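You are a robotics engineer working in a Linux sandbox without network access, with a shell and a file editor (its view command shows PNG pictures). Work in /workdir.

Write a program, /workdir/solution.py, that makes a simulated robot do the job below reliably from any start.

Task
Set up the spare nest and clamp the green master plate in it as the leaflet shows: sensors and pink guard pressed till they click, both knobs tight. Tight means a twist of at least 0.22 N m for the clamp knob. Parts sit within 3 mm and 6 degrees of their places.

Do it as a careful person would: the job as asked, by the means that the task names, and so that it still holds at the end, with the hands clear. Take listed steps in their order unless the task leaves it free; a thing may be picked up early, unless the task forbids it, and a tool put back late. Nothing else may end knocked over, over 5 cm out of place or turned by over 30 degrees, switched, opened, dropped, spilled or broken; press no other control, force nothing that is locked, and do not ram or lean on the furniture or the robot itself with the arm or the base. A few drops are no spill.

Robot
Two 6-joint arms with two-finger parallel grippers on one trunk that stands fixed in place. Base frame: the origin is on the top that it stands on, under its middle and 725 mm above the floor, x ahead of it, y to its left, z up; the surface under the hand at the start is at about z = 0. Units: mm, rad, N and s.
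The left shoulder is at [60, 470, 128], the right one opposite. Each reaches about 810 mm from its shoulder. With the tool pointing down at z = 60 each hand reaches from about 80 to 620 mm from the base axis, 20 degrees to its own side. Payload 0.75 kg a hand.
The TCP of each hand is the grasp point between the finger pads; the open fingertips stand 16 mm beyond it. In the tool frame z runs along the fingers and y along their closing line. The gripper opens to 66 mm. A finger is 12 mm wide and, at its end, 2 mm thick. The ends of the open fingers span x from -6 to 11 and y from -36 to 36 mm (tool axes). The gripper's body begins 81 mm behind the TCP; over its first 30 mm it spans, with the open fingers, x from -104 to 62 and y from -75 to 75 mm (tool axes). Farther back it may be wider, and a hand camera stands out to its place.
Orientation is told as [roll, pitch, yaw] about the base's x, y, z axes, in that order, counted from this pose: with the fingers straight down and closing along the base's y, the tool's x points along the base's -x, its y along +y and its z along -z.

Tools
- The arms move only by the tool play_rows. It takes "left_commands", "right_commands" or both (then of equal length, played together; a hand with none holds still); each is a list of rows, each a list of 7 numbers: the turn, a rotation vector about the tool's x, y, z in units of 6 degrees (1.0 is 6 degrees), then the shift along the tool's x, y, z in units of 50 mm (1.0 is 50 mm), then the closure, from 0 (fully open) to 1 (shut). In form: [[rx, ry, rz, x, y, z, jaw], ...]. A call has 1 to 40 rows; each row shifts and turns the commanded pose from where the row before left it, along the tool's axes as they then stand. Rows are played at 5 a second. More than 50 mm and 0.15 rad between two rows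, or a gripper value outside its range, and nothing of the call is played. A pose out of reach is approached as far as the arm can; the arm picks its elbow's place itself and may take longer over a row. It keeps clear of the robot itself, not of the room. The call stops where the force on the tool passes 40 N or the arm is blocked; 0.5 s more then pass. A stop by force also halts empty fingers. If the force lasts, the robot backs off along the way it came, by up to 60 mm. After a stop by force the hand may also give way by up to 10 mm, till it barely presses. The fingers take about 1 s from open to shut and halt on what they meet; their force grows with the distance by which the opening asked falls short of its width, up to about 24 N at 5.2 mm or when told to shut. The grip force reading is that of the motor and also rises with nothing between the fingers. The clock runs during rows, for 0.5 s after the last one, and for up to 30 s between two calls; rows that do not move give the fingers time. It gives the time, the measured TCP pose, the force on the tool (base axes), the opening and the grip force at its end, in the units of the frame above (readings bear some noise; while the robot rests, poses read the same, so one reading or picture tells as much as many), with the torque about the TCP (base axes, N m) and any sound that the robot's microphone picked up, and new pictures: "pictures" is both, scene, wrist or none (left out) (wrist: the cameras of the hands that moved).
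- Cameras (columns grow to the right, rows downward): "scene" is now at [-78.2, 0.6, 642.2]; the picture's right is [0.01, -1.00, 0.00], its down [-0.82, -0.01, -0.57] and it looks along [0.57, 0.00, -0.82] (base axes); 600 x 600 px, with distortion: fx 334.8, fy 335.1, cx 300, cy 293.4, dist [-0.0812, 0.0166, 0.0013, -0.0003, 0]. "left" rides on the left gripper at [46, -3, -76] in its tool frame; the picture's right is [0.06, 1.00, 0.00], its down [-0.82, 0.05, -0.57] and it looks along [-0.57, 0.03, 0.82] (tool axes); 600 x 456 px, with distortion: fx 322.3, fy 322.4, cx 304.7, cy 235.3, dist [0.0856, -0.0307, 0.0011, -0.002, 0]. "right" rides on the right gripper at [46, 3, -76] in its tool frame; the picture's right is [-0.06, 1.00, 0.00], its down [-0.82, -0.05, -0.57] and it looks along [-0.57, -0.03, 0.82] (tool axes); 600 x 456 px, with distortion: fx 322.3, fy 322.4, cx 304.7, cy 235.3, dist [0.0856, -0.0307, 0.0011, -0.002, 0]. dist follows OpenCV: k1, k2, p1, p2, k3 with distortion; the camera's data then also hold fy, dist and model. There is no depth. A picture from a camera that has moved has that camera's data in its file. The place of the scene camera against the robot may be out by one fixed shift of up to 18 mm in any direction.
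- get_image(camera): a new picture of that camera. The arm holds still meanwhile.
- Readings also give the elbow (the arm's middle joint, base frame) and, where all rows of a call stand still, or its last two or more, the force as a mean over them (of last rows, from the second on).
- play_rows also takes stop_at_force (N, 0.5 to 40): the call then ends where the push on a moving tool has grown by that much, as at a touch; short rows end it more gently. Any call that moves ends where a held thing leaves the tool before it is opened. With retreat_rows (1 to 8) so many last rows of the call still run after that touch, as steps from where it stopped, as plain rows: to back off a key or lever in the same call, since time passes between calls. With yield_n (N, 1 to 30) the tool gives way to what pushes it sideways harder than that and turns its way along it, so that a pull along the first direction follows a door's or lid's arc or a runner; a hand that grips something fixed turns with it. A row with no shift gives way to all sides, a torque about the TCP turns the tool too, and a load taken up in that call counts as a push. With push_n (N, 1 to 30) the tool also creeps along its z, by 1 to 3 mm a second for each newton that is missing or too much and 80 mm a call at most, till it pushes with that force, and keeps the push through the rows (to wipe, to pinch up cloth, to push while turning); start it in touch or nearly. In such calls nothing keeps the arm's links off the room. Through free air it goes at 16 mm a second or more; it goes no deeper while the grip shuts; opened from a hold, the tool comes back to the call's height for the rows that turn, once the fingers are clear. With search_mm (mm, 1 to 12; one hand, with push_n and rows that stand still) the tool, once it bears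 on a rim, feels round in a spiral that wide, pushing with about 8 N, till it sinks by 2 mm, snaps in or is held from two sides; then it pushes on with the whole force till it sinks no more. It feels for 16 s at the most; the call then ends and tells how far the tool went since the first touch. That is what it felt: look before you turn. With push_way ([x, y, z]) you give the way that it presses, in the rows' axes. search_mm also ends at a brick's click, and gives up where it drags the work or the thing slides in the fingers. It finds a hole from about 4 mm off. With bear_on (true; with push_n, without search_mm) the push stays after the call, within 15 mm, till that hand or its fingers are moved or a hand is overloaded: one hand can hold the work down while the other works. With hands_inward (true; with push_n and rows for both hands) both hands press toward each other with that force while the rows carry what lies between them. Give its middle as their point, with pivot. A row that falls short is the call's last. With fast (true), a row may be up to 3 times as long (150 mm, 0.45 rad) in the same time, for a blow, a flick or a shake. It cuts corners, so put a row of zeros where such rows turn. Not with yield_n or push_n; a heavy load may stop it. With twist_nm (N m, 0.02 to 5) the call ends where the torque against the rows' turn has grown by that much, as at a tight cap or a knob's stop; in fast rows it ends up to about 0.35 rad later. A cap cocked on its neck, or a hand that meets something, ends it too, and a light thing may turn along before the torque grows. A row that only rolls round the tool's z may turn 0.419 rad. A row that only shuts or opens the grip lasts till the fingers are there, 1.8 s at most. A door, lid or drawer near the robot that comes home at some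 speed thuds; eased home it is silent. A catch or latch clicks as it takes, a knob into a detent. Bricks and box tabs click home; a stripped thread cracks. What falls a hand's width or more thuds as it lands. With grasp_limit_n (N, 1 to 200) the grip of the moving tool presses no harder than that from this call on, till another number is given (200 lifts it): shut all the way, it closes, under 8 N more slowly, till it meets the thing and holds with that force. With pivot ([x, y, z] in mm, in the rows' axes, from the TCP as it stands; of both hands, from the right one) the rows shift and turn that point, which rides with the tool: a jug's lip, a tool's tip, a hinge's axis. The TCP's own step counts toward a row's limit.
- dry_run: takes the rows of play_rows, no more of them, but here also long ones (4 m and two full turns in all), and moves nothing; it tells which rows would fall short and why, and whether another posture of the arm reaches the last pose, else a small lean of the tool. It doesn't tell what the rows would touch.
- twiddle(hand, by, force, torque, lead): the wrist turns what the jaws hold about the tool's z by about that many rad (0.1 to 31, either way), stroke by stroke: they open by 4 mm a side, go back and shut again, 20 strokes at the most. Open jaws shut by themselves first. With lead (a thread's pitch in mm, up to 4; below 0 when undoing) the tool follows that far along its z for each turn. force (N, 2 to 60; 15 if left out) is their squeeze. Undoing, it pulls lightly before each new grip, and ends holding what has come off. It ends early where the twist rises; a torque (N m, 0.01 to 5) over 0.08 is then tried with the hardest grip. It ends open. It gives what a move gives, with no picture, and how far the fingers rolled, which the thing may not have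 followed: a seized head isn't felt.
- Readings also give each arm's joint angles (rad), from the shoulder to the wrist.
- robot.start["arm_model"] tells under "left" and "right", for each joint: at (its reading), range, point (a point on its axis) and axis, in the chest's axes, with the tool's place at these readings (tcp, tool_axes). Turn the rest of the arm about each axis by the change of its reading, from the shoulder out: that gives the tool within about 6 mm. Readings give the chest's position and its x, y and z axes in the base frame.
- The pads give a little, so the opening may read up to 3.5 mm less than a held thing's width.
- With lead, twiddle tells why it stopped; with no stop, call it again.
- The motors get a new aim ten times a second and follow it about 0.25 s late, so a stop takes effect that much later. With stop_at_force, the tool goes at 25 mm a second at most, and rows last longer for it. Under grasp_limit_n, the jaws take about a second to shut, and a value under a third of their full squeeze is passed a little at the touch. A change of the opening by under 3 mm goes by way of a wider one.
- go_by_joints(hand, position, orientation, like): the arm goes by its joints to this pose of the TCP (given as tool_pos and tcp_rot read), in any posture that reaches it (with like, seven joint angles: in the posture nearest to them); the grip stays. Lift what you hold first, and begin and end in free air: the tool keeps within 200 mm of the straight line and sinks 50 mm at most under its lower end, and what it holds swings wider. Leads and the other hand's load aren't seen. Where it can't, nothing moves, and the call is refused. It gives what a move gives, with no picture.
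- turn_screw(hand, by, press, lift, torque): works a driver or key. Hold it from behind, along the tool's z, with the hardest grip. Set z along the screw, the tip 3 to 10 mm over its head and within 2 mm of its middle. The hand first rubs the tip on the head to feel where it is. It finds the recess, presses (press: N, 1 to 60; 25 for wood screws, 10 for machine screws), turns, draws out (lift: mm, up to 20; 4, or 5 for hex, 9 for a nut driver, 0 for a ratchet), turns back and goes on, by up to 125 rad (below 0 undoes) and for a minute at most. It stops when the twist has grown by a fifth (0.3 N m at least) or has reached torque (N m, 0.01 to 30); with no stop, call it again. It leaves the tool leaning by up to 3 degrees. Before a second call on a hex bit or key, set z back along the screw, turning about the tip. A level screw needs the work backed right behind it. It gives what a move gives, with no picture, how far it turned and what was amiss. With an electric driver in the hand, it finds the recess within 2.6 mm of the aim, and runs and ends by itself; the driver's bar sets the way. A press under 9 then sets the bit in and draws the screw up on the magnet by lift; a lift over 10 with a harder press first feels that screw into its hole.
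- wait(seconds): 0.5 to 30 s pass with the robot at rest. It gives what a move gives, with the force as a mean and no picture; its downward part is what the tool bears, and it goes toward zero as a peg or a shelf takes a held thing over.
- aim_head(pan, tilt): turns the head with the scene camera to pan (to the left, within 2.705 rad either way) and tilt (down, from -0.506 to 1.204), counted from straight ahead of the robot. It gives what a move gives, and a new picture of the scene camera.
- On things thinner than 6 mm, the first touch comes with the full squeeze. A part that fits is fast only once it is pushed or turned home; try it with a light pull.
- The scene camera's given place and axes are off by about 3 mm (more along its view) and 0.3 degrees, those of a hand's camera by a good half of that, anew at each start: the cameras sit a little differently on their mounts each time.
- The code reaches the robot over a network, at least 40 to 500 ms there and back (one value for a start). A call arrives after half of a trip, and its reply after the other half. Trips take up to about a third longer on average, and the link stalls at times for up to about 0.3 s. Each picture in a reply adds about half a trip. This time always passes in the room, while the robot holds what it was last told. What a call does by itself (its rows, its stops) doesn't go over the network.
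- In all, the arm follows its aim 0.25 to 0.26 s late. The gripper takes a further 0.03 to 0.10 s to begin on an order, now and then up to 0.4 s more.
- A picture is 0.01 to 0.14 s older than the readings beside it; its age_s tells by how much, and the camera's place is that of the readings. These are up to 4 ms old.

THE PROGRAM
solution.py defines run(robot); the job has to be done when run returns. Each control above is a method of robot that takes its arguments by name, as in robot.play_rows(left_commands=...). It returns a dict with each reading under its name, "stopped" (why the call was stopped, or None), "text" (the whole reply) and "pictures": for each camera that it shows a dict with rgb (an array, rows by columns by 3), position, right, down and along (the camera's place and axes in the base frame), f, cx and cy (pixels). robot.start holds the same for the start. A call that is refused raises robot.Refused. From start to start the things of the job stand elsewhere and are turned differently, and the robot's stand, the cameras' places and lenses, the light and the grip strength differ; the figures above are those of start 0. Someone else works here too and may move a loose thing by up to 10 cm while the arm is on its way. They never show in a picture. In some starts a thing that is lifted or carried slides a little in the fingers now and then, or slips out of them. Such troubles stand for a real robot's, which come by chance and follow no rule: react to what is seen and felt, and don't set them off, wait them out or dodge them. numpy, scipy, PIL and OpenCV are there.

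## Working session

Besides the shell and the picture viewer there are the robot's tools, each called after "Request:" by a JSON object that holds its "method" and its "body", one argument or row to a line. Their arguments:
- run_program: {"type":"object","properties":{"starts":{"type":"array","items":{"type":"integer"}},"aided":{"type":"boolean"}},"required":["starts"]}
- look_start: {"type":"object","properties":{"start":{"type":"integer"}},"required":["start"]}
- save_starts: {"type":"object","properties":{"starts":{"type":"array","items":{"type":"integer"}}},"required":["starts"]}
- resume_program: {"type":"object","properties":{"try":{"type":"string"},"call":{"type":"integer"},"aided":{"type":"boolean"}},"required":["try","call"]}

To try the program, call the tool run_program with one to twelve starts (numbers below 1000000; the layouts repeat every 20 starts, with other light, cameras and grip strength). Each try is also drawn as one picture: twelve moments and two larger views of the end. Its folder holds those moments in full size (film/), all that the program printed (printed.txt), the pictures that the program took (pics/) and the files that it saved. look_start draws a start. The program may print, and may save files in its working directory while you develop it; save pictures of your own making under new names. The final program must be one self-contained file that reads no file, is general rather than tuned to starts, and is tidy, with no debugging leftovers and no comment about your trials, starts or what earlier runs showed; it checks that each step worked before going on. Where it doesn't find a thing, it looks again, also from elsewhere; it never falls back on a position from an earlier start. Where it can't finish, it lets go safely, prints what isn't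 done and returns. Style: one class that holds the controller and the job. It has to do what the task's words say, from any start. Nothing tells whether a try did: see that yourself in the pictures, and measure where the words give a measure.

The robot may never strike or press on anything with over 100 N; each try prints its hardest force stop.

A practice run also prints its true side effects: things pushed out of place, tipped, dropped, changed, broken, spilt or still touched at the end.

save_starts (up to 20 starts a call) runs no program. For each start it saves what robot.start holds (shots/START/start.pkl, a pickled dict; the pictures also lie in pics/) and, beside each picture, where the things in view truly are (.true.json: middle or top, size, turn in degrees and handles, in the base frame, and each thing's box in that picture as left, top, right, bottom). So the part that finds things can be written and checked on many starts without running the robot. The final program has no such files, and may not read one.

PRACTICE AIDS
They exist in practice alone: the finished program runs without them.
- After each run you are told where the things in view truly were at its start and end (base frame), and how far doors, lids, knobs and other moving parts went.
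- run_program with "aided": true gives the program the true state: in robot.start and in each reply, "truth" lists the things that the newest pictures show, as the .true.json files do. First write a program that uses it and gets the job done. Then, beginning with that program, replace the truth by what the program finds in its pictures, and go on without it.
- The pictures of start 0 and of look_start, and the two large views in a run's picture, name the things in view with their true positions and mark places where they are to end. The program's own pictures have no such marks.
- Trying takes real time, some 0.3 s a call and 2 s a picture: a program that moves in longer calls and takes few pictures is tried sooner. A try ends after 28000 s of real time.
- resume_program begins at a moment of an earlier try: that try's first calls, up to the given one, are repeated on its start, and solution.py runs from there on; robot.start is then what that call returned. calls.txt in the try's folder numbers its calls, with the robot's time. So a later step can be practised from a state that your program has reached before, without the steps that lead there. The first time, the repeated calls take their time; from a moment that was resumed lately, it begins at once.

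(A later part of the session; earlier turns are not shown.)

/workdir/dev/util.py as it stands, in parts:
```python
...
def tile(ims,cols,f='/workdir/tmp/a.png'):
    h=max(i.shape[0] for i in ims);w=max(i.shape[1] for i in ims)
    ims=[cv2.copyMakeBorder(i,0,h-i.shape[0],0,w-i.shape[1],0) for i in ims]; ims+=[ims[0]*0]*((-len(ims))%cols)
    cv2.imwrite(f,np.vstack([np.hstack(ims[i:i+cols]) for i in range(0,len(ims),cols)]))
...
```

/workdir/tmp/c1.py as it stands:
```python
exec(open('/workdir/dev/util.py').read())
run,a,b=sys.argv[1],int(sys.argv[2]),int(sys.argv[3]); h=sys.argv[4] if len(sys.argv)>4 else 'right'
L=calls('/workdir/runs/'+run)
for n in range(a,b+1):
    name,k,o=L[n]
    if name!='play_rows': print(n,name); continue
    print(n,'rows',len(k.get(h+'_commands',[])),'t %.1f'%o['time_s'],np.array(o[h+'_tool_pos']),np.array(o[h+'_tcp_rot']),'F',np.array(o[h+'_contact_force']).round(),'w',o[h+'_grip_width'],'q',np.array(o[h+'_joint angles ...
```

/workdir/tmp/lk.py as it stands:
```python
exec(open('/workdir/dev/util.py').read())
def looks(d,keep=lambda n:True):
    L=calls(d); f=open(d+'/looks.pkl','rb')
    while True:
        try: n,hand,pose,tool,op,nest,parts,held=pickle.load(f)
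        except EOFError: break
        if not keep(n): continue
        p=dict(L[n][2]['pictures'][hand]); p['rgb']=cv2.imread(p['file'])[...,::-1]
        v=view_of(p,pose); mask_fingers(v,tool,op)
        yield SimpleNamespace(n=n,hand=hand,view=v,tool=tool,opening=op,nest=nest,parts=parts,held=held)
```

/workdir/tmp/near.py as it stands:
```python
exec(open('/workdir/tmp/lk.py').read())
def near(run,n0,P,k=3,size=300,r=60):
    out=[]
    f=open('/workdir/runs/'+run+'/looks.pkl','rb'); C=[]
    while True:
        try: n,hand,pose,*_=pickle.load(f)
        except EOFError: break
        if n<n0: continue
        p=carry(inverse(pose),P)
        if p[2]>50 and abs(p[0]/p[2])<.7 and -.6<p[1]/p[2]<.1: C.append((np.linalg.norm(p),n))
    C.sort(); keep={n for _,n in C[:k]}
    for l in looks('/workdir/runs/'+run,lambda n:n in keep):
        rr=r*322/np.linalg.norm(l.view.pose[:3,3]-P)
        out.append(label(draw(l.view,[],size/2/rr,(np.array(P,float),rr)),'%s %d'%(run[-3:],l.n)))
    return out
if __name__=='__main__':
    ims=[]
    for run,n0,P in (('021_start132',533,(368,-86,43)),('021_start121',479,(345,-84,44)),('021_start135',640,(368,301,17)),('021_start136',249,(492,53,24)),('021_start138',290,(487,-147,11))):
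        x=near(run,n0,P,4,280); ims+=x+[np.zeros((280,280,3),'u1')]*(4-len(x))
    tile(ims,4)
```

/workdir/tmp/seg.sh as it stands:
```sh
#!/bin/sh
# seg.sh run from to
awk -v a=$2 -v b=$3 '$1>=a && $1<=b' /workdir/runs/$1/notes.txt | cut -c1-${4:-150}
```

Request:
{"method": "run_program", "body": {
  "starts": [154,156,158,155,152,140,142,143,144,149,151,159]
}}

```text
start 154: the program ran to its end; ended at 1488 s after 701 calls; force stops 2, the hardest at 40 N; side effects: none; picture: runs/022_start154/film.png
truly, at the start (base frame, mm): nest pin middle [430.0, -459.0, 29.0], turned -23.0 degrees; nest pin middle [61.0, -204.0, 29.0], turned -139.0 degrees; nest pin middle [389.0, -182.0, 29.0], turned 75.0 degrees; guide post middle [533.0, -311.0, 41.0], turned -90.0 degrees; guide post middle [533.0, -369.0, 41.0], turned -90.0 degrees; long rest block middle [116.0, -83.0, 25.0], turned 21.0 degrees; medium rest block middle [571.0, -475.0, 25.0], turned 75.0 degrees; short rest block middle [136.0, -250.0, 25.0], turned -12.0 degrees; clamp pillar middle [186.0, 137.0, 22.0], turned 17.0 degrees; clamp finger middle [500.0, -484.0, 5.0], turned -85.0 degrees; brass collar middle [341.0, -322.0, 5.0], turned -70.0 degrees; clamp pillar middle [327.0, -210.0, 22.0], turned 17.0 degrees; clamp finger middle [254.0, -452.0, 5.0], turned -116.0 degrees; brass collar middle [212.0, -179.0, 5.0], turned -11.0 degrees; green master plate middle [366.0, 380.0, 48.0], turned -90.0 degrees; orange sensor middle [635.0, -256.0, 23.0], turned 47.0 degrees
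truly, at the end (base frame, mm): nest pin middle [284.0, -45.0, 34.0], turned 34.0 degrees; nest pin middle [284.0, 72.0, 34.0], turned 74.0 degrees; guide post middle [527.0, 100.0, 41.0], turned 156.0 degrees; guide post middle [528.0, 10.0, 41.0], turned -60.0 degrees; clamp pillar middle [410.0, 194.0, 38.0], turned -90.0 degrees; clamp finger middle [411.0, 183.0, 64.0], turned 90.0 degrees; brass collar middle [410.0, -82.0, 74.0], turned -41.0 degrees; clamp pillar middle [409.0, -94.0, 38.0], turned 89.0 degrees; clamp finger middle [411.0, -83.0, 64.0], turned -90.0 degrees; brass collar middle [410.0, 182.0, 74.0], turned 4.0 degrees; green master plate middle [355.0, 49.0, 62.0], turned -90.0 degrees; orange sensor middle [435.0, 5.0, 28.0], turned -2.0 degrees; clamp knob middle [410.0, 182.0, 92.0], turned -156.0 degrees; clamp knob middle [410.0, -82.0, 92.0], turned 54.0 degrees; pink boss guard middle [403.0, 49.0, 69.0], turned 14.0 degrees
Setback: the short block did not go into its seat
Setback: the knob has slipped out of the fingers
Setback: the guard has slipped out of the fingers
The nest is set up and the plate is clamped.

start 156: the program ran to its end; ended at 1523 s after 746 calls; force stops 1, the hardest at 40 N; side effects: none; picture: runs/022_start156/film.png
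truly, at the start (base frame, mm): nest pin middle [224.0, 44.0, 29.0], turned 10.0 degrees; nest pin middle [639.0, -244.0, 29.0], turned 128.0 degrees; nest pin middle [416.0, -470.0, 29.0], turned 39.0 degrees; guide post middle [533.0, -311.0, 41.0], turned -90.0 degrees; guide post middle [533.0, -369.0, 41.0], turned -90.0 degrees; long rest block middle [138.0, -69.0, 25.0], turned 149.0 degrees; medium rest block middle [358.0, -361.0, 25.0], turned 3.0 degrees; short rest block middle [345.0, -455.0, 25.0], turned 60.0 degrees; clamp pillar middle [649.0, -347.0, 22.0], turned 104.0 degrees; clamp finger middle [263.0, -359.0, 5.0], turned -112.0 degrees; brass collar middle [623.0, -195.0, 5.0], turned -164.0 degrees; clamp pillar middle [284.0, -166.0, 22.0], turned -2.0 degrees; clamp finger middle [352.0, -211.0, 5.0], turned 7.0 degrees; brass collar middle [150.0, -161.0, 5.0], turned -100.0 degrees; green master plate middle [366.0, 380.0, 48.0], turned -90.0 degrees; orange sensor middle [352.0, -303.0, 23.0], turned 126.0 degrees
truly, at the end (base frame, mm): nest pin middle [495.0, -46.0, 34.0], turned 1.0 degrees; nest pin middle [284.0, -46.0, 34.0], turned -40.0 degrees; nest pin middle [284.0, 71.0, 34.0], turned 97.0 degrees; guide post middle [528.0, 11.0, 41.0], turned -59.0 degrees; guide post middle [527.0, 100.0, 41.0], turned -72.0 degrees; clamp pillar middle [411.0, -94.0, 38.0], turned 91.0 degrees; clamp finger middle [411.0, -83.0, 64.0], turned -91.0 degrees; clamp pillar middle [409.0, 194.0, 38.0], turned 90.0 degrees; clamp finger middle [411.0, 183.0, 64.0], turned 90.0 degrees; green master plate middle [356.0, 49.0, 62.0], turned -90.0 degrees; orange sensor middle [435.0, 5.0, 28.0], turned -111.0 degrees; clamp knob middle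 [410.0, 182.0, 92.0], turned 20.0 degrees; clamp knob middle [410.0, -82.0, 92.0], turned -53.0 degrees; pink boss guard middle [404.0, 49.0, 69.0], turned 33.0 degrees
Setback: the plate has slipped out of the fingers
Setback: the finger no longer lies as it did
Setback: the finger has slipped out of the fingers
Setback: the finger has slipped out of the fingers
Setback: the knob has slipped out of the fingers
The nest is set up and the plate is clamped.

start 158: the program ran to its end; ended at 1424 s after 674 calls; force stops 0; side effects: none; picture: runs/022_start158/film.png
truly, at the start (base frame, mm): nest pin middle [649.0, -278.0, 29.0], turned -100.0 degrees; nest pin middle [333.0, -480.0, 29.0], turned 21.0 degrees; nest pin middle [638.0, -428.0, 29.0], turned -31.0 degrees; guide post middle [533.0, -311.0, 41.0], turned -90.0 degrees; guide post middle [533.0, -369.0, 41.0], turned -90.0 degrees; long rest block middle [198.0, -180.0, 25.0], turned 49.0 degrees; medium rest block middle [218.0, -294.0, 25.0], turned -145.0 degrees; short rest block middle [417.0, -322.0, 25.0], turned 51.0 degrees; clamp pillar middle [153.0, 24.0, 22.0], turned 2.0 degrees; clamp finger middle [334.0, -319.0, 5.0], turned 5.0 degrees; brass collar middle [195.0, -419.0, 5.0], turned -76.0 degrees; clamp pillar middle [199.0, 105.0, 22.0], turned -53.0 degrees; clamp finger middle [496.0, -469.0, 5.0], turned 69.0 degrees; brass collar middle [102.0, -333.0, 5.0], turned -138.0 degrees; green master plate middle [366.0, 380.0, 48.0], turned -90.0 degrees; orange sensor middle [424.0, -460.0, 23.0], turned -21.0 degrees
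truly, at the end (base frame, mm): nest pin middle [284.0, -45.0, 34.0], turned 161.0 degrees; nest pin middle [495.0, -46.0, 34.0], turned 74.0 degrees; nest pin middle [284.0, 72.0, 34.0], turned -54.0 degrees; guide post middle [528.0, 10.0, 41.0], turned -43.0 degrees; guide post middle [528.0, 100.0, 41.0], turned -14.0 degrees; medium rest block middle [407.0, 118.0, 29.0], turned -90.0 degrees; clamp pillar middle [410.0, 194.0, 38.0], turned 90.0 degrees; clamp finger middle [410.0, 183.0, 64.0], turned 90.0 degrees; brass collar middle [410.0, 183.0, 74.0], turned 28.0 degrees; clamp pillar middle [410.0, -94.0, 38.0], turned -90.0 degrees; clamp finger middle [411.0, -83.0, 64.0], turned -90.0 degrees; brass collar middle [410.0, -81.0, 74.0], turned -97.0 degrees; green master plate middle [358.0, 49.0, 62.0], turned -90.0 degrees; orange sensor middle [435.0, 5.0, 28.0], turned 20.0 degrees; orange sensor middle [350.0, 15.0, 28.0], turned -33.0 degrees; clamp knob middle [410.0, -82.0, 92.0], turned 123.0 degrees
Setback: the medium block has slipped out of the fingers
Setback: the finger has slipped out of the fingers
Setback: the guard has slipped out of the fingers
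The nest is set up and the plate is clamped.

start 155: the program ran to its end; ended at 1864 s after 783 calls; force stops 0; side effects: none; picture: runs/022_start155/film.png
truly, at the start (base frame, mm): nest pin middle [210.0, 51.0, 10.0], turned -133.0 degrees; nest pin middle [629.0, -445.0, 29.0], turned 178.0 degrees; nest pin middle [652.0, -399.0, 29.0], turned -96.0 degrees; guide post middle [533.0, -311.0, 41.0], turned -90.0 degrees; guide post middle [533.0, -369.0, 41.0], turned -90.0 degrees; long rest block middle [303.0, -257.0, 25.0], turned -2.0 degrees; medium rest block middle [210.0, -353.0, 25.0], turned -163.0 degrees; short rest block middle [404.0, -208.0, 25.0], turned -77.0 degrees; clamp pillar middle [181.0, -244.0, 22.0], turned 91.0 degrees; clamp finger middle [602.0, -251.0, 5.0], turned -160.0 degrees; brass collar middle [283.0, -376.0, 5.0], turned -10.0 degrees; clamp pillar middle [37.0, -273.0, 22.0], turned -93.0 degrees; clamp finger middle [148.0, 55.0, 5.0], turned 95.0 degrees; brass collar middle [118.0, -362.0, 5.0], turned 63.0 degrees; green master plate middle [366.0, 380.0, 48.0], turned -90.0 degrees; orange sensor middle [331.0, -500.0, 23.0], turned -152.0 degrees
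truly, at the end (base frame, mm): nest pin middle [284.0, -45.0, 34.0], turned 140.0 degrees; nest pin middle [495.0, -45.0, 34.0], turned -122.0 degrees; nest pin middle [284.0, 72.0, 34.0], turned -52.0 degrees; guide post middle [533.0, -311.0, 41.0], turned -90.0 degrees; guide post middle [547.0, -46.0, 24.0], turned 161.0 degrees; long rest block middle [490.0, 105.0, 29.0], turned -90.0 degrees; medium rest block middle [407.0, 118.0, 29.0], turned 90.0 degrees; short rest block middle [323.0, 128.0, 29.0], turned -90.0 degrees; clamp pillar middle [181.0, -244.0, 22.0], turned 91.0 degrees; clamp finger middle [602.0, -251.0, 5.0], turned -160.0 degrees; brass collar middle [283.0, -376.0, 5.0], turned -10.0 degrees; clamp pillar middle [37.0, -273.0, 22.0], turned -93.0 degrees; clamp finger middle [148.0, 55.0, 5.0], turned 95.0 degrees; brass collar middle [118.0, -362.0, 5.0], turned 63.0 degrees; green master plate middle [366.0, 380.0, 48.0], turned -90.0 degrees; orange sensor middle [350.0, 15.0, 28.0], turned -92.0 degrees
Setback: the right arm was stopped: stopped in row 3 (right hand): the held thing left the tool; the commanded pose is now the measured one
Not done: post, post, pillar, pillar, plate, finger, finger, collar, collar, knob, knob, guard

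start 152: the program ran to its end; ended at 1841 s after 847 calls; force stops 1, the hardest at 40 N; side effects: none; picture: runs/022_start152/film.png
truly, at the start (base frame, mm): nest pin middle [339.0, -451.0, 29.0], turned -73.0 degrees; nest pin middle [238.0, -135.0, 29.0], turned -166.0 degrees; nest pin middle [338.0, -271.0, 29.0], turned -123.0 degrees; guide post middle [533.0, -311.0, 41.0], turned -90.0 degrees; guide post middle [533.0, -369.0, 41.0], turned -90.0 degrees; long rest block middle [398.0, -355.0, 25.0], turned -104.0 degrees; medium rest block middle [436.0, -483.0, 25.0], turned -176.0 degrees; short rest block middle [651.0, -345.0, 25.0], turned 121.0 degrees; clamp pillar middle [372.0, -179.0, 22.0], turned 85.0 degrees; clamp finger middle [165.0, -196.0, 5.0], turned 102.0 degrees; brass collar middle [352.0, -318.0, 5.0], turned -98.0 degrees; clamp pillar middle [254.0, -310.0, 22.0], turned 116.0 degrees; clamp finger middle [55.0, -286.0, 5.0], turned 94.0 degrees; brass collar middle [264.0, -240.0, 5.0], turned -128.0 degrees; green master plate middle [366.0, 380.0, 48.0], turned -90.0 degrees; orange sensor middle [244.0, -64.0, 23.0], turned 49.0 degrees
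truly, at the end (base frame, mm): nest pin middle [284.0, -45.0, 34.0], turned -82.0 degrees; nest pin middle [284.0, 72.0, 34.0], turned -157.0 degrees; guide post middle [527.0, 100.0, 41.0], turned 160.0 degrees; guide post middle [528.0, 10.0, 41.0], turned -77.0 degrees; clamp pillar middle [409.0, -94.0, 38.0], turned 90.0 degrees; clamp finger middle [410.0, 183.0, 64.0], turned 90.0 degrees; brass collar middle [410.0, -82.0, 74.0], turned -71.0 degrees; clamp pillar middle [410.0, 195.0, 38.0], turned 88.0 degrees; clamp finger middle [411.0, -83.0, 64.0], turned -90.0 degrees; brass collar middle [410.0, 183.0, 74.0], turned 166.0 degrees; green master plate middle [358.0, 51.0, 62.0], turned -90.0 degrees; clamp knob middle [410.0, -82.0, 92.0], turned 129.0 degrees; clamp knob middle [410.0, 182.0, 92.0], turned -170.0 degrees; pink boss guard middle [406.0, 51.0, 69.0], turned -88.0 degrees
Setback: the pin does not sit in its seat
Setback: the finger has slipped out of the fingers
Setback: the collar has slipped out of the fingers
The nest is set up and the plate is clamped.

start 140: the program ran to its end; ended at 1797 s after 753 calls; force stops 0; side effects: none; picture: runs/022_start140/film.png
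truly, at the start (base frame, mm): nest pin middle [276.0, -388.0, 29.0], turned 64.0 degrees; nest pin middle [235.0, -103.0, 29.0], turned 138.0 degrees; nest pin middle [329.0, -303.0, 29.0], turned 164.0 degrees; guide post middle [533.0, -311.0, 41.0], turned -90.0 degrees; guide post middle [533.0, -369.0, 41.0], turned -90.0 degrees; long rest block middle [322.0, -223.0, 25.0], turned 94.0 degrees; medium rest block middle [286.0, -473.0, 25.0], turned 49.0 degrees; short rest block middle [619.0, -430.0, 25.0], turned -171.0 degrees; clamp pillar middle [183.0, -129.0, 22.0], turned 99.0 degrees; clamp finger middle [92.0, -129.0, 5.0], turned -132.0 degrees; brass collar middle [505.0, -500.0, 5.0], turned -103.0 degrees; clamp pillar middle [191.0, 154.0, 22.0], turned 174.0 degrees; clamp finger middle [119.0, -275.0, 5.0], turned 72.0 degrees; brass collar middle [667.0, -221.0, 5.0], turned 161.0 degrees; green master plate middle [366.0, 380.0, 48.0], turned -90.0 degrees; orange sensor middle [326.0, -403.0, 23.0], turned -132.0 degrees
truly, at the end (base frame, mm): nest pin middle [284.0, 72.0, 34.0], turned 124.0 degrees; nest pin middle [284.0, -45.0, 34.0], turned -101.0 degrees; guide post middle [527.0, 10.0, 41.0], turned -58.0 degrees; guide post middle [528.0, 100.0, 41.0], turned -29.0 degrees; clamp pillar middle [410.0, -94.0, 38.0], turned 90.0 degrees; clamp finger middle [410.0, 184.0, 64.0], turned 90.0 degrees; brass collar middle [410.0, -82.0, 74.0], turned -29.0 degrees; clamp pillar middle [409.0, 194.0, 38.0], turned 91.0 degrees; clamp finger middle [410.0, -83.0, 64.0], turned -89.0 degrees; brass collar middle [409.0, 181.0, 74.0], turned -33.0 degrees; green master plate middle [356.0, 51.0, 62.0], turned -90.0 degrees;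 clamp knob middle [410.0, 182.0, 92.0], turned 110.0 degrees; clamp knob middle [410.0, -82.0, 92.0], turned 136.0 degrees; pink boss guard middle [404.0, 51.0, 69.0], turned 176.0 degrees
Setback: the pin has slipped out of the fingers
Setback: the collar has slipped out of the fingers
Setback: the knob has slipped out of the fingers
Setback: the knob no longer lies as it did
Setback: the fingers closed to 28 mm on the knob
The nest is set up and the plate is clamped.

start 142: the program ran to its end; ended at 1483 s after 661 calls; force stops 0; side effects: none; picture: runs/022_start142/film.png
truly, at the start (base frame, mm): nest pin middle [171.0, -102.0, 29.0], turned -37.0 degrees; nest pin middle [414.0, -491.0, 29.0], turned 135.0 degrees; nest pin middle [415.0, -433.0, 29.0], turned 119.0 degrees; guide post middle [533.0, -311.0, 41.0], turned -90.0 degrees; guide post middle [533.0, -369.0, 41.0], turned -90.0 degrees; long rest block middle [320.0, -233.0, 25.0], turned 134.0 degrees; medium rest block middle [371.0, -338.0, 25.0], turned -21.0 degrees; short rest block middle [213.0, -182.0, 25.0], turned -165.0 degrees; clamp pillar middle [165.0, -12.0, 22.0], turned -147.0 degrees; clamp finger middle [244.0, -269.0, 5.0], turned -93.0 degrees; brass collar middle [323.0, -396.0, 5.0], turned 119.0 degrees; clamp pillar middle [263.0, -364.0, 22.0], turned 120.0 degrees; clamp finger middle [79.0, -204.0, 5.0], turned -9.0 degrees; brass collar middle [602.0, -422.0, 5.0], turned 21.0 degrees; green master plate middle [366.0, 380.0, 48.0], turned -90.0 degrees; orange sensor middle [362.0, -157.0, 23.0], turned 54.0 degrees
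truly, at the end (base frame, mm): nest pin middle [284.0, -46.0, 34.0], turned -169.0 degrees; nest pin middle [284.0, 71.0, 34.0], turned -139.0 degrees; guide post middle [528.0, 10.0, 41.0], turned -56.0 degrees; guide post middle [527.0, 100.0, 41.0], turned -18.0 degrees; medium rest block middle [407.0, 118.0, 29.0], turned -90.0 degrees; clamp pillar middle [410.0, 194.0, 38.0], turned -90.0 degrees; clamp finger middle [411.0, -83.0, 64.0], turned -90.0 degrees; clamp pillar middle [409.0, -95.0, 38.0], turned -92.0 degrees; clamp finger middle [411.0, 183.0, 64.0], turned 91.0 degrees; brass collar middle [409.0, -82.0, 74.0], turned 35.0 degrees; green master plate middle [357.0, 49.0, 62.0], turned -90.0 degrees; orange sensor middle [435.0, 5.0, 28.0], turned 51.0 degrees; clamp knob middle [410.0, 182.0, 92.0], turned -84.0 degrees; clamp knob middle [410.0, -82.0, 92.0], turned 69.0 degrees; pink boss guard middle [405.0, 49.0, 69.0], turned 140.0 degrees
Setback: the plate has slipped out of the fingers
Setback: the finger no longer lies as it did
Setback: the collar has slipped out of the fingers
Setback: the guard has slipped out of the fingers
The nest is set up and the plate is clamped.

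start 143: the program ran to its end; ended at 903 s after 411 calls; force stops 1, the hardest at 42 N; side effects: none; picture: runs/022_start143/film.png
truly, at the start (base frame, mm): nest pin middle [355.0, -261.0, 29.0], turned -97.0 degrees; nest pin middle [158.0, -124.0, 29.0], turned -54.0 degrees; nest pin middle [380.0, -408.0, 29.0], turned -102.0 degrees; guide post middle [533.0, -311.0, 41.0], turned -90.0 degrees; guide post middle [533.0, -369.0, 41.0], turned -90.0 degrees; long rest block middle [337.0, -182.0, 25.0], turned 95.0 degrees; medium rest block middle [556.0, -434.0, 25.0], turned -155.0 degrees; short rest block middle [190.0, -411.0, 25.0], turned 132.0 degrees; clamp pillar middle [358.0, -336.0, 22.0], turned -151.0 degrees; clamp finger middle [187.0, -185.0, 5.0], turned -26.0 degrees; brass collar middle [159.0, -291.0, 5.0], turned 15.0 degrees; clamp pillar middle [110.0, -40.0, 22.0], turned 173.0 degrees; clamp finger middle [201.0, 40.0, 5.0], turned 55.0 degrees; brass collar middle [384.0, -476.0, 5.0], turned 52.0 degrees; green master plate middle [366.0, 380.0, 48.0], turned -90.0 degrees; orange sensor middle [386.0, -178.0, 23.0], turned -77.0 degrees
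truly, at the end (base frame, mm): nest pin middle [355.0, -261.0, 29.0], turned -97.0 degrees; nest pin middle [158.0, -124.0, 29.0], turned -54.0 degrees; nest pin middle [380.0, -408.0, 29.0], turned -102.0 degrees; guide post middle [533.0, -311.0, 41.0], turned -90.0 degrees; guide post middle [533.0, -369.0, 41.0], turned -90.0 degrees; long rest block middle [490.0, 105.0, 29.0], turned 90.0 degrees; medium rest block middle [407.0, 118.0, 29.0], turned -90.0 degrees; short rest block middle [323.0, 130.0, 34.0], turned 90.0 degrees; clamp pillar middle [358.0, -336.0, 22.0], turned -151.0 degrees; clamp finger middle [187.0, -185.0, 5.0], turned -26.0 degrees; brass collar middle [159.0, -291.0, 5.0], turned 15.0 degrees; clamp pillar middle [110.0, -40.0, 22.0], turned 173.0 degrees; clamp finger middle [201.0, 40.0, 5.0], turned 55.0 degrees; brass collar middle [384.0, -476.0, 5.0], turned 52.0 degrees; green master plate middle [366.0, 380.0, 48.0], turned -90.0 degrees; orange sensor middle [435.0, 5.0, 28.0], turned -148.0 degrees
Setback: the right arm was stopped: stopped in row 24 (right hand): the arm was blocked (arm near the robot's body); the commanded pose is now the measured one
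Setback: the short block does not sit in its seat
Not done: short block, pin, pin, pin, post, post, pillar, pillar, plate, finger, finger, collar, collar, knob, knob, guard

start 144: the program ran to its end; ended at 1433 s after 696 calls; force stops 3, the hardest at 40 N; side effects: none; picture: runs/022_start144/film.png
truly, at the start (base frame, mm): nest pin middle [335.0, -355.0, 29.0], turned -105.0 degrees; nest pin middle [532.0, -246.0, 34.0], turned 106.0 degrees; nest pin middle [267.0, -237.0, 29.0], turned 75.0 degrees; guide post middle [533.0, -361.0, 41.0], turned -90.0 degrees; guide post middle [533.0, -419.0, 41.0], turned -90.0 degrees; long rest block middle [332.0, -272.0, 25.0], turned 96.0 degrees; medium rest block middle [442.0, -503.0, 25.0], turned -17.0 degrees; short rest block middle [655.0, -340.0, 25.0], turned 78.0 degrees; clamp pillar middle [406.0, -407.0, 22.0], turned 176.0 degrees; clamp finger middle [619.0, -530.0, 5.0], turned -178.0 degrees; brass collar middle [291.0, -437.0, 5.0], turned 46.0 degrees; clamp pillar middle [251.0, -514.0, 22.0], turned 147.0 degrees; clamp finger middle [127.0, -127.0, 5.0], turned 45.0 degrees; brass collar middle [267.0, -346.0, 5.0], turned -46.0 degrees; green master plate middle [366.0, 330.0, 48.0], turned -90.0 degrees; orange sensor middle [667.0, -234.0, 23.0], turned -63.0 degrees
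truly, at the end (base frame, mm): nest pin middle [495.0, -96.0, 34.0], turned -123.0 degrees; nest pin middle [284.0, -96.0, 34.0], turned -167.0 degrees; nest pin middle [284.0, 21.0, 34.0], turned 5.0 degrees; guide post middle [528.0, -40.0, 41.0], turned -73.0 degrees; guide post middle [527.0, 50.0, 41.0], turned 164.0 degrees; clamp pillar middle [409.0, 144.0, 38.0], turned -90.0 degrees; clamp finger middle [410.0, -133.0, 64.0], turned -90.0 degrees; brass collar middle [409.0, 132.0, 75.0], turned -159.0 degrees; clamp pillar middle [410.0, -144.0, 38.0], turned -89.0 degrees; clamp finger middle [410.0, 134.0, 65.0], turned 90.0 degrees; green master plate middle [357.0, -1.0, 63.0], turned -90.0 degrees; orange sensor middle [435.0, -45.0, 28.0], turned -133.0 degrees; clamp knob middle [410.0, 132.0, 93.0], turned -168.0 degrees; clamp knob middle [410.0, -132.0, 92.0], turned -112.0 degrees; pink boss guard middle [405.0, -2.0, 70.0], turned -98.0 degrees
Setback: the short block no longer lies as it did
Setback: the right arm was stopped: stopped in row 6 (right hand): the force on the tool passed its limit at 40 N (the readings are from after the stop); the commanded pose is now the measured one
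Setback: the right arm was stopped: stopped in row 6 (right hand): the force on the tool passed its limit at 40 N (the readings are from after the stop); the commanded pose is now the measured one
Setback: the plate has slipped out of the fingers
Setback: the collar no longer lies as it did
Setback: the collar has slipped out of the fingers
Setback: the guard has slipped out of the fingers
The nest is set up and the plate is clamped.

start 149: the program ran to its end; ended at 1531 s after 731 calls; force stops 0; side effects: none; picture: runs/022_start149/film.png
truly, at the start (base frame, mm): nest pin middle [660.0, -170.0, 29.0], turned -157.0 degrees; nest pin middle [348.0, -271.0, 29.0], turned 170.0 degrees; nest pin middle [659.0, -328.0, 29.0], turned 47.0 degrees; guide post middle [533.0, -311.0, 41.0], turned -90.0 degrees; guide post middle [533.0, -369.0, 41.0], turned -90.0 degrees; long rest block middle [110.0, 66.0, 25.0], turned 85.0 degrees; medium rest block middle [154.0, -116.0, 25.0], turned 153.0 degrees; short rest block middle [393.0, -446.0, 25.0], turned -91.0 degrees; clamp pillar middle [55.0, -177.0, 22.0], turned 76.0 degrees; clamp finger middle [216.0, -469.0, 5.0], turned 176.0 degrees; brass collar middle [266.0, -194.0, 5.0], turned -155.0 degrees; clamp pillar middle [271.0, -412.0, 22.0], turned -173.0 degrees; clamp finger middle [342.0, -183.0, 5.0], turned -142.0 degrees; brass collar middle [513.0, -435.0, 5.0], turned 9.0 degrees; green master plate middle [366.0, 380.0, 48.0], turned -90.0 degrees; orange sensor middle [332.0, -393.0, 23.0], turned 149.0 degrees
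truly, at the end (base frame, mm): nest pin middle [284.0, -45.0, 34.0], turned 98.0 degrees; nest pin middle [284.0, 72.0, 34.0], turned 63.0 degrees; guide post middle [528.0, 10.0, 41.0], turned -58.0 degrees; guide post middle [528.0, 100.0, 41.0], turned -15.0 degrees; medium rest block middle [407.0, 118.0, 29.0], turned -90.0 degrees; clamp pillar middle [410.0, 194.0, 38.0], turned 89.0 degrees; clamp finger middle [411.0, 183.0, 64.0], turned 90.0 degrees; brass collar middle [409.0, -82.0, 74.0], turned -140.0 degrees; clamp pillar middle [409.0, -94.0, 38.0], turned -90.0 degrees; clamp finger middle [411.0, -83.0, 64.0], turned -90.0 degrees; brass collar middle [411.0, 182.0, 74.0], turned -142.0 degrees; green master plate middle [356.0, 49.0, 62.0], turned -90.0 degrees; orange sensor middle [435.0, 5.0, 28.0], turned 177.0 degrees; clamp knob middle [410.0, 182.0, 92.0], turned 121.0 degrees; clamp knob middle [410.0, -82.0, 92.0], turned -152.0 degrees; pink boss guard middle [404.0, 49.0, 69.0], turned -8.0 degrees
Setback: the medium block has slipped out of the fingers
Setback: the knob has slipped out of the fingers
Setback: the knob no longer lies as it did
Setback: the fingers closed to 17 mm on the knob
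Setback: the guard has slipped out of the fingers
The nest is set up and the plate is clamped.

start 151: the program ran to its end; ended at 2027 s after 833 calls; force stops 0; side effects: none; picture: runs/022_start151/film.png
truly, at the start (base frame, mm): nest pin middle [283.0, -229.0, 29.0], turned -86.0 degrees; nest pin middle [341.0, -308.0, 29.0], turned 57.0 degrees; nest pin middle [330.0, -205.0, 29.0], turned -30.0 degrees; guide post middle [533.0, -311.0, 41.0], turned -90.0 degrees; guide post middle [533.0, -369.0, 41.0], turned -90.0 degrees; long rest block middle [444.0, -463.0, 25.0], turned -170.0 degrees; medium rest block middle [207.0, -333.0, 25.0], turned 139.0 degrees; short rest block middle [208.0, -251.0, 25.0], turned -22.0 degrees; clamp pillar middle [340.0, -458.0, 22.0], turned -20.0 degrees; clamp finger middle [675.0, -302.0, 5.0], turned 67.0 degrees; brass collar middle [616.0, -382.0, 5.0], turned -24.0 degrees; clamp pillar middle [233.0, -163.0, 22.0], turned 27.0 degrees; clamp finger middle [401.0, -187.0, 5.0], turned -119.0 degrees; brass collar middle [150.0, -241.0, 5.0], turned -162.0 degrees; green master plate middle [366.0, 380.0, 48.0], turned -90.0 degrees; orange sensor middle [407.0, -315.0, 23.0], turned 72.0 degrees
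truly, at the end (base frame, mm): nest pin middle [284.0, 71.0, 34.0], turned -52.0 degrees; nest pin middle [284.0, -45.0, 34.0], turned 30.0 degrees; guide post middle [528.0, 10.0, 41.0], turned -61.0 degrees; guide post middle [527.0, 100.0, 41.0], turned -34.0 degrees; medium rest block middle [407.0, 118.0, 29.0], turned -90.0 degrees; clamp pillar middle [409.0, 194.0, 38.0], turned -90.0 degrees; clamp finger middle [411.0, 183.0, 64.0], turned 90.0 degrees; brass collar middle [410.0, 182.0, 74.0], turned 31.0 degrees; clamp pillar middle [409.0, -94.0, 38.0], turned 88.0 degrees; clamp finger middle [411.0, -83.0, 64.0], turned -91.0 degrees; brass collar middle [410.0, -81.0, 74.0], turned 94.0 degrees; green master plate middle [358.0, 50.0, 62.0], turned -90.0 degrees; orange sensor middle [435.0, 5.0, 28.0], turned 168.0 degrees; clamp knob middle [410.0, -82.0, 92.0], turned 34.0 degrees; clamp knob middle [410.0, 182.0, 92.0], turned -92.0 degrees; pink boss guard middle [406.0, 50.0, 69.0], turned 135.0 degrees
Setback: the sensor has slipped out of the fingers
Setback: the pillar no longer lies as it did
Setback: the finger has slipped out of the fingers
Setback: the finger no longer lies as it did
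Setback: the finger no longer lies as it did
Setback: the guard has slipped out of the fingers
Setback: the guard no longer lies as it did
The nest is set up and the plate is clamped.

start 159: the program ran to its end; ended at 2637 s after 1164 calls; force stops 0; side effects: none; picture: runs/022_start159/film.png
truly, at the start (base frame, mm): nest pin middle [245.0, -276.0, 29.0], turned 62.0 degrees; nest pin middle [475.0, -253.0, 34.0], turned -90.0 degrees; nest pin middle [368.0, -486.0, 29.0], turned -47.0 degrees; guide post middle [533.0, -311.0, 41.0], turned -90.0 degrees; guide post middle [533.0, -369.0, 41.0], turned -90.0 degrees; long rest block middle [391.0, -253.0, 25.0], turned 5.0 degrees; medium rest block middle [633.0, -239.0, 25.0], turned 153.0 degrees; short rest block middle [414.0, -183.0, 25.0], turned -35.0 degrees; clamp pillar middle [165.0, -76.0, 22.0], turned 80.0 degrees; clamp finger middle [358.0, -388.0, 5.0], turned 124.0 degrees; brass collar middle [508.0, -143.0, 5.0], turned -144.0 degrees; clamp pillar middle [221.0, -140.0, 22.0], turned -91.0 degrees; clamp finger middle [306.0, -191.0, 5.0], turned -104.0 degrees; brass collar middle [355.0, -154.0, 5.0], turned -8.0 degrees; green master plate middle [366.0, 380.0, 48.0], turned -90.0 degrees; orange sensor middle [470.0, -467.0, 23.0], turned -173.0 degrees
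truly, at the end (base frame, mm): nest pin middle [284.0, 71.0, 34.0], turned 85.0 degrees; nest pin middle [284.0, -46.0, 34.0], turned 11.0 degrees; guide post middle [528.0, 10.0, 41.0], turned -72.0 degrees; guide post middle [527.0, 100.0, 41.0], turned -29.0 degrees; medium rest block middle [407.0, 118.0, 29.0], turned -90.0 degrees; clamp pillar middle [409.0, 195.0, 38.0], turned 90.0 degrees; clamp finger middle [409.0, 183.0, 64.0], turned 90.0 degrees; brass collar middle [524.0, -154.0, 5.0], turned -133.0 degrees; clamp pillar middle [410.0, -94.0, 38.0], turned -90.0 degrees; clamp finger middle [411.0, -83.0, 64.0], turned -90.0 degrees; brass collar middle [410.0, -83.0, 74.0], turned -9.0 degrees; green master plate middle [358.0, 49.0, 62.0], turned -90.0 degrees; clamp knob middle [57.0, -274.0, 14.0], turned -6.0 degrees; clamp knob middle [228.0, -33.0, 14.0], turned -22.0 degrees; pink boss guard middle [116.0, -279.0, 11.0], turned 62.0 degrees
Setback: the sensor has slipped out of the fingers
Setback: the collar no longer lies as it did
Setback: the collar no longer lies as it did
Setback: the short block did not go into its seat
Setback: the finger no longer lies as it did
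Setback: the collar has slipped out of the fingers
Setback: the collar no longer lies as it did
Setback: the collar no longer lies as it did
Setback: the collar no longer lies as it did
Setback: the collar no longer lies as it did
Setback: the collar no longer lies as it did
Setback: the collar no longer lies as it did
Setback: the collar no longer lies as it did
Setback: the collar no longer lies as it did
Setback: the collar no longer lies as it did
Setback: the collar no longer lies as it did
Setback: the collar no longer lies as it did
Setback: the collar no longer lies as it did
Setback: the collar no longer lies as it did
Setback: the collar no longer lies as it did
Setback: the collar no longer lies as it did
Setback: the collar no longer lies as it did
Setback: the collar no longer lies as it did
Setback: the collar no longer lies as it did
Setback: the collar no longer lies as it did
Setback: the collar no longer lies as it did
Setback: the collar no longer lies as it did
Setback: the collar no longer lies as it did
Setback: the collar no longer lies as it did
Setback: the collar no longer lies as it did
Setback: the collar no longer lies as it did
Setback: the collar no longer lies as it did
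Setback: the collar no longer lies as it did
Setback: the collar no longer lies as it did
Setback: the collar no longer lies as it did
Setback: the collar no longer lies as it did
Setback: the collar no longer lies as it did
Setback: the collar no longer lies as it did
Setback: the collar no longer lies as it did
Setback: the collar no longer lies as it did
Setback: the collar no longer lies as it did
Setback: the collar no longer lies as it did
Setback: the collar no longer lies as it did
Setback: the collar no longer lies as it did
Setback: the fingers closed to 0 mm on the collar
Not done: collar, knob, knob, guard
```

```bash
cd /workdir; for s in 143 155 159 144 152 154; do echo "== $s"; grep -E "DROP|SETBACK|END" runs/022_start$s/notes.txt | cut -c1-110 | awk '{k=$2 $3 $4 $5 $6 $7 $8 $9; if (k!=p) print; p=k}' | head -12; done; grep -c BUG runs/022*/notes.txt | grep -v ":0"
```

```text
== 143
64 DROPS [np.str_('short block'), np.str_('collar'), np.str_('finger')]
130 SETBACK the right arm was stopped: stopped in row 24 (right hand): the arm was blocked (arm near the robot
144 DROPPED short block [308.6   91.68  78.78]
159 SETBACK the short block does not sit in its seat [332.73 101.84  80.34] 
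411 END ['short block', 'pin', 'pin', 'pin', 'post', 'post', 'pillar', 'pillar', 'plate', 'finger', 'finger', 
== 155
72 DROPS [np.str_('post'), np.str_('knob'), np.str_('finger')]
295 DROPPED post [511.59 -86.51  96.48]
296 SETBACK the right arm was stopped: stopped in row 3 (right hand): the held thing left the tool; the comman
783 END ['post', 'post', 'pillar', 'pillar', 'plate', 'finger', 'finger', 'collar', 'collar', 'knob', 'knob', 
== 159
54 DROPS [np.str_('sensor'), np.str_('collar'), np.str_('guard')]
57 DROPPED sensor [435.17 -82.25 127.04]
58 SETBACK the sensor has slipped out of the fingers [430.86  18.24  89.67] 
119 SETBACK the collar no longer lies as it did [ 508.15 -145.23   77.89] 
263 SETBACK the short block did not go into its seat [316.76 134.73  84.63] 
548 SETBACK the finger no longer lies as it did [120.59 -91.58  68.25] 
625 DROPPED collar [313.47 104.42 140.09]
626 SETBACK the collar has slipped out of the fingers [405.13 192.89 140.42] 
657 SETBACK the collar no longer lies as it did [ 515.49 -145.88   72.84] 
1159 SETBACK the fingers closed to 0 mm on the collar [ 520.29 -137.83   26.5 ] 
1164 END ['collar', 'knob', 'knob', 'guard']
== 144
74 DROPS [np.str_('pin'), np.str_('collar'), np.str_('guard')]
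145 SETBACK the short block no longer lies as it did [ 634.7  -346.89   78.92] 
232 DROPPED pin [ 464.62 -112.1    82.77]
245 SETBACK the right arm was stopped: stopped in row 6 (right hand): the force on the tool passed its limit a
438 SETBACK the plate has slipped out of the fingers [400.02 324.75 112.28] 
518 SETBACK the collar no longer lies as it did [159.94 -93.09  69.23] 
531 DROPPED collar [345.53  53.9  134.27]
532 SETBACK the collar has slipped out of the fingers [399.21 122.29 136.18] 
664 DROPPED guard [342.86 -53.08 125.61]
665 SETBACK the guard has slipped out of the fingers [391.85  -6.67 124.9 ] 
696 END []
== 152
63 DROPS [np.str_('pin'), np.str_('finger'), np.str_('collar')]
214 DROPPED pin [476.01 -84.1   81.75]
230 SETBACK the pin does not sit in its seat [493.47 -89.86  83.41] 
571 DROPPED finger [ 352.75 -120.91  142.24]
572 SETBACK the finger has slipped out of the fingers [407.48 -92.96 141.96] 
664 DROPPED collar [ 393.22 -114.82  136.51]
665 SETBACK the collar has slipped out of the fingers [408.14 -98.79 137.37] 
847 END []
== 154
57 DROPS [np.str_('short block'), np.str_('guard'), np.str_('knob')]
114 DROPPED short block [296.06  66.47  81.83]
170 SETBACK the short block did not go into its seat [322.42 118.98  87.39] 
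577 DROPPED knob [362.24 150.11 151.14]
578 SETBACK the knob has slipped out of the fingers [407.71 175.79 150.53] 
670 DROPPED guard [392.29 -16.5  125.5 ]
671 SETBACK the guard has slipped out of the fingers [399.53  40.72 119.84] 
701 END []
```

```bash
cd /workdir; export OMP_NUM_THREADS=1; F='seeds [0-9]+$|nest nest'; sh tmp/seg.sh 022_start143 122 175 160 | grep -v -E "$F" | head -36; python tmp/c1.py 022_start143 128 132 | cut -c1-170; echo; sh tmp/seg.sh 022_start159 652 680 160 | grep -v -E "$F"; echo;  sh tmp/seg.sh 022_start144 228 256 120 | grep -v -E "$F"
```

```text
123     held long block share 0.74 n 37 step [-0.44  0.18  0.14] [ 0.14 -0.04  0.03]
125     held long block share 0.65 n 33 step [-0.2  -0.14  0.37] [-0.07  0.44 -0.1 ]
129 PLAN short block right cost 3.1 lean 25 25 w 22.0 [ 183. -412.   50.] [317. 128.  54.] seat True t 251 cpu 27
130 SETBACK the right arm was stopped: stopped in row 24 (right hand): the arm was blocked (arm near the robot's body); the commanded pose is now the measured o
131 PLAN short block right cost 3.2 lean 30 30 w 22.0 [ 183. -412.   -0.] [317. 128.   4.] seat True t 260 cpu 28
133     measure short block share 0.77 n 30 step [ 0.48  1.31 -0.16] [-0.02 -0.03  1.47]
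138     pre [ 0.28  0.52 -0.64] [ -0.27 -12.78  -0.16]
141     held short block share 0.74 n 31 step [-1.07 -0.18 -0.07] [-0.02 -1.38 -0.05]
144 DROPPED short block [308.6   91.68  78.78]
146     held short block share 0.37 n 15 step [ 0.51 -0.15 -0.54] [-0.01  0.05 -0.07]
146     held short block share 0.37 n 15 step [ 0.51 -0.15 -0.54] [-0.01  0.05 -0.07]
150      above [ 0.1   1.02 20.16] [ 0.19 -0.32  0.12]
151      stirred [ 0.32 -3.11  8.34] [-0.88  0.26  0.25]
152      pushed [ 0.28 -2.12  3.55] [-0.67  0.5   0.07]
155     sits short block share 0.42 n 22 step [-0.56  0.56  4.37] [0.18 0.61 0.24]
157     sits short block share 0.15 n 10 step [-0.19  0.25  1.04] [ 0.09 -0.48 -0.04]
159     sits short block share 0.15 n 10 step [0.63 1.77 5.03] [-0.79  0.5  -0.12]
159 SETBACK the short block does not sit in its seat [332.73 101.84  80.34] 
160 PLAN long block left cost 0.5 lean 5 5 w 14.0 [190. -60.  50.] [484. 105.  54.] seat True t 321 cpu 31
163     measure long block share 0.79 n 57 step [-0.56 -1.25 -0.19] [-0.03 -0.   -0.45]
170     pre [-1.13  0.58 -2.95] [0.33 0.18 0.07]
173     held long block share 0.67 n 37 step [-1.63 -0.05 -1.22] [-0.06  0.89 -0.15]
175     held long block share 0.73 n 40 step [-0.01 -0.04 -0.01] [-0.16  0.07  0.05]
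128 rows 5 t 249.3 [200.6 -65.1  30.4] [0.01 0.04 1.62] F [-1. -4. -3.] w 25.4 q [ 1.24  0.41  0.    1.67 -0.    1.09 -0.38]   []
129 rows 6 t 251.1 [200.9 -63.3  81.2] [0.01 0.03 1.62] F [ 0. -1. -7.] w 25.4 q [ 1.24  0.35  0.    1.6  -0.    1.23 -0.38]   []
130 rows 25 t 257.1 [ 197.5 -417.6  137.4] [-0.02  0.46 -0.79] F [ 1. -1. -7.] w 65.5 q [-0.04 -0.45  0.    2.39  0.29  1.57  0.69] stopped in row 24 (right hand): the ar
131 rows 11 t 259.9 [ 198.7 -416.9  176.6] [-0.01  0.45 -0.79] F [ 2. -0. -6.] w 65.5 q [-0.04 -0.5   0.    2.28  0.3   1.7   0.74]   []
132 rows 31 t 267.2 [ 193.1 -414.5  105.1] [-0.   -0.54  2.34] F [ 2. -0.  6.] w 65.5 q [-0.09 -0.37  0.    2.48  0.34  1.47 -2.54]   ["right hand out of reach, approache

652      pushed [-0.26  0.65  1.  ] [-0.69  0.89 -0.05]
655     sits collar share 0.97 n 62 step [-0.65 -0.79 -0.97] [ 0.48 -0.4  -0.  ]
655 PLAN collar right cost 13.3 TIGHT lean 15 15 w 22 [ 515. -140.    7.] [120. -90.   0.] rest False t 1361 cpu 121
657     measure collar share 0.43 n 27 step [ 2.7  -2.04 -0.03] [-0.01 -0.    0.05]
657     obs [ 520. -122.  157.] seeds 1 GONE collar[ 515. -140.    7.] q0.57 t0
657 SETBACK the collar no longer lies as it did [ 515.49 -145.88   72.84] 
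661     sits collar share 0.14 n 14 step [-0.85 -0.89 -8.24] [ 0.22 -0.07 -0.  ]
668     obs [ 270. -112.  263.] seeds 2 NEW collar[ 514. -141.    7.] q0.94 t0
668 PLAN collar right cost 32.4 TIGHT lean 0 0 w 22 [ 514. -141.   16.] [120. -90.   9.] rest False t 1394 cpu 125
670     measure collar share 0.38 n 21 step [ 4.68 -3.59 -0.01] [-0.   -0.    0.03]
670     obs [ 508. -180.  149.] seeds 1 GONE collar[ 514. -141.    7.] q0.49 t0
670 SETBACK the collar no longer lies as it did [ 511.92 -135.15   73.85] 
674     sits collar share 0.14 n 16 step [-0.12 -0.2  -1.56] [0.07 0.08 0.  ]

229     held pin share 0.82 n 77 step [ 0.08 -0.21 -0.07] [-0.09 -0.12  0.  ]
232 DROPPED pin [ 464.62 -112.1    82.77]
234     held pin share 0.40 n 36 step [ 0.4   0.02 -0.15] [ 0.04  0.71 -0.  ]
234     held pin share 0.38 n 53 step [0.44 0.1  0.82] [0.04 0.6  0.06]
238      above [ 1.12  1.37 28.93] [ 1.17 -1.36 -0.06]
239      stirred [ 0.8   0.94 29.25] [ 0.79 -1.01 -0.05]
241     held pin share 0.38 n 33 step [0.17 0.02 0.01] [0.01 0.23 0.  ]
241     held pin share 0.29 n 28 step [ 0.03 -0.   -0.03] [ 0.01  0.59 -0.  ]
245 SETBACK the right arm was stopped: stopped in row 6 (right hand): the force on the tool passed its limit at 40 N (th
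248     held pin share 0.22 n 20 step [0.26 0.08 0.13] [-0.02 -0.36  0.02]
248     held pin share 0.26 n 26 step [0.23 0.15 0.22] [0.   0.04 0.03]
249 SETBACK the right arm was stopped: stopped in row 6 (right hand): the force on the tool passed its limit at 40 N (th
252     held pin share 0.11 n 7 step [-0.35  0.02 -0.05] [ 0.02 -0.21 -0.01]
252     held pin share 0.06 n 5 step [-0.07  0.04  0.09] [-0.01 -0.19  0.  ]
256 PLAN pin right cost 0.6 lean 5 5 w 15 [ 323. -362.   -0.] [ 483. -102.    5.] seat True t 512 cpu 38
```

```bash
cd /workdir; export OMP_NUM_THREADS=1; cat > tmp/n2.py <<'E'
s=open('/workdir/tmp/near.py').read(); exec(s[:s.index("if __name__")])
ims=[]
for a in sys.argv[1:]:
    run,n0,P=a.split(':'); x=near(run,int(n0),eval(P),10,280)[::3]; ims+=x+[np.zeros((280,280,3),'u1')]*(4-len(x))
tile(ims,4)
E
timeout 300 python tmp/n2.py 022_start143:160:323,125,34 022_start155:297:547,-46,24 022_start159:650:515,-146,5
```

```text
(no output)
```

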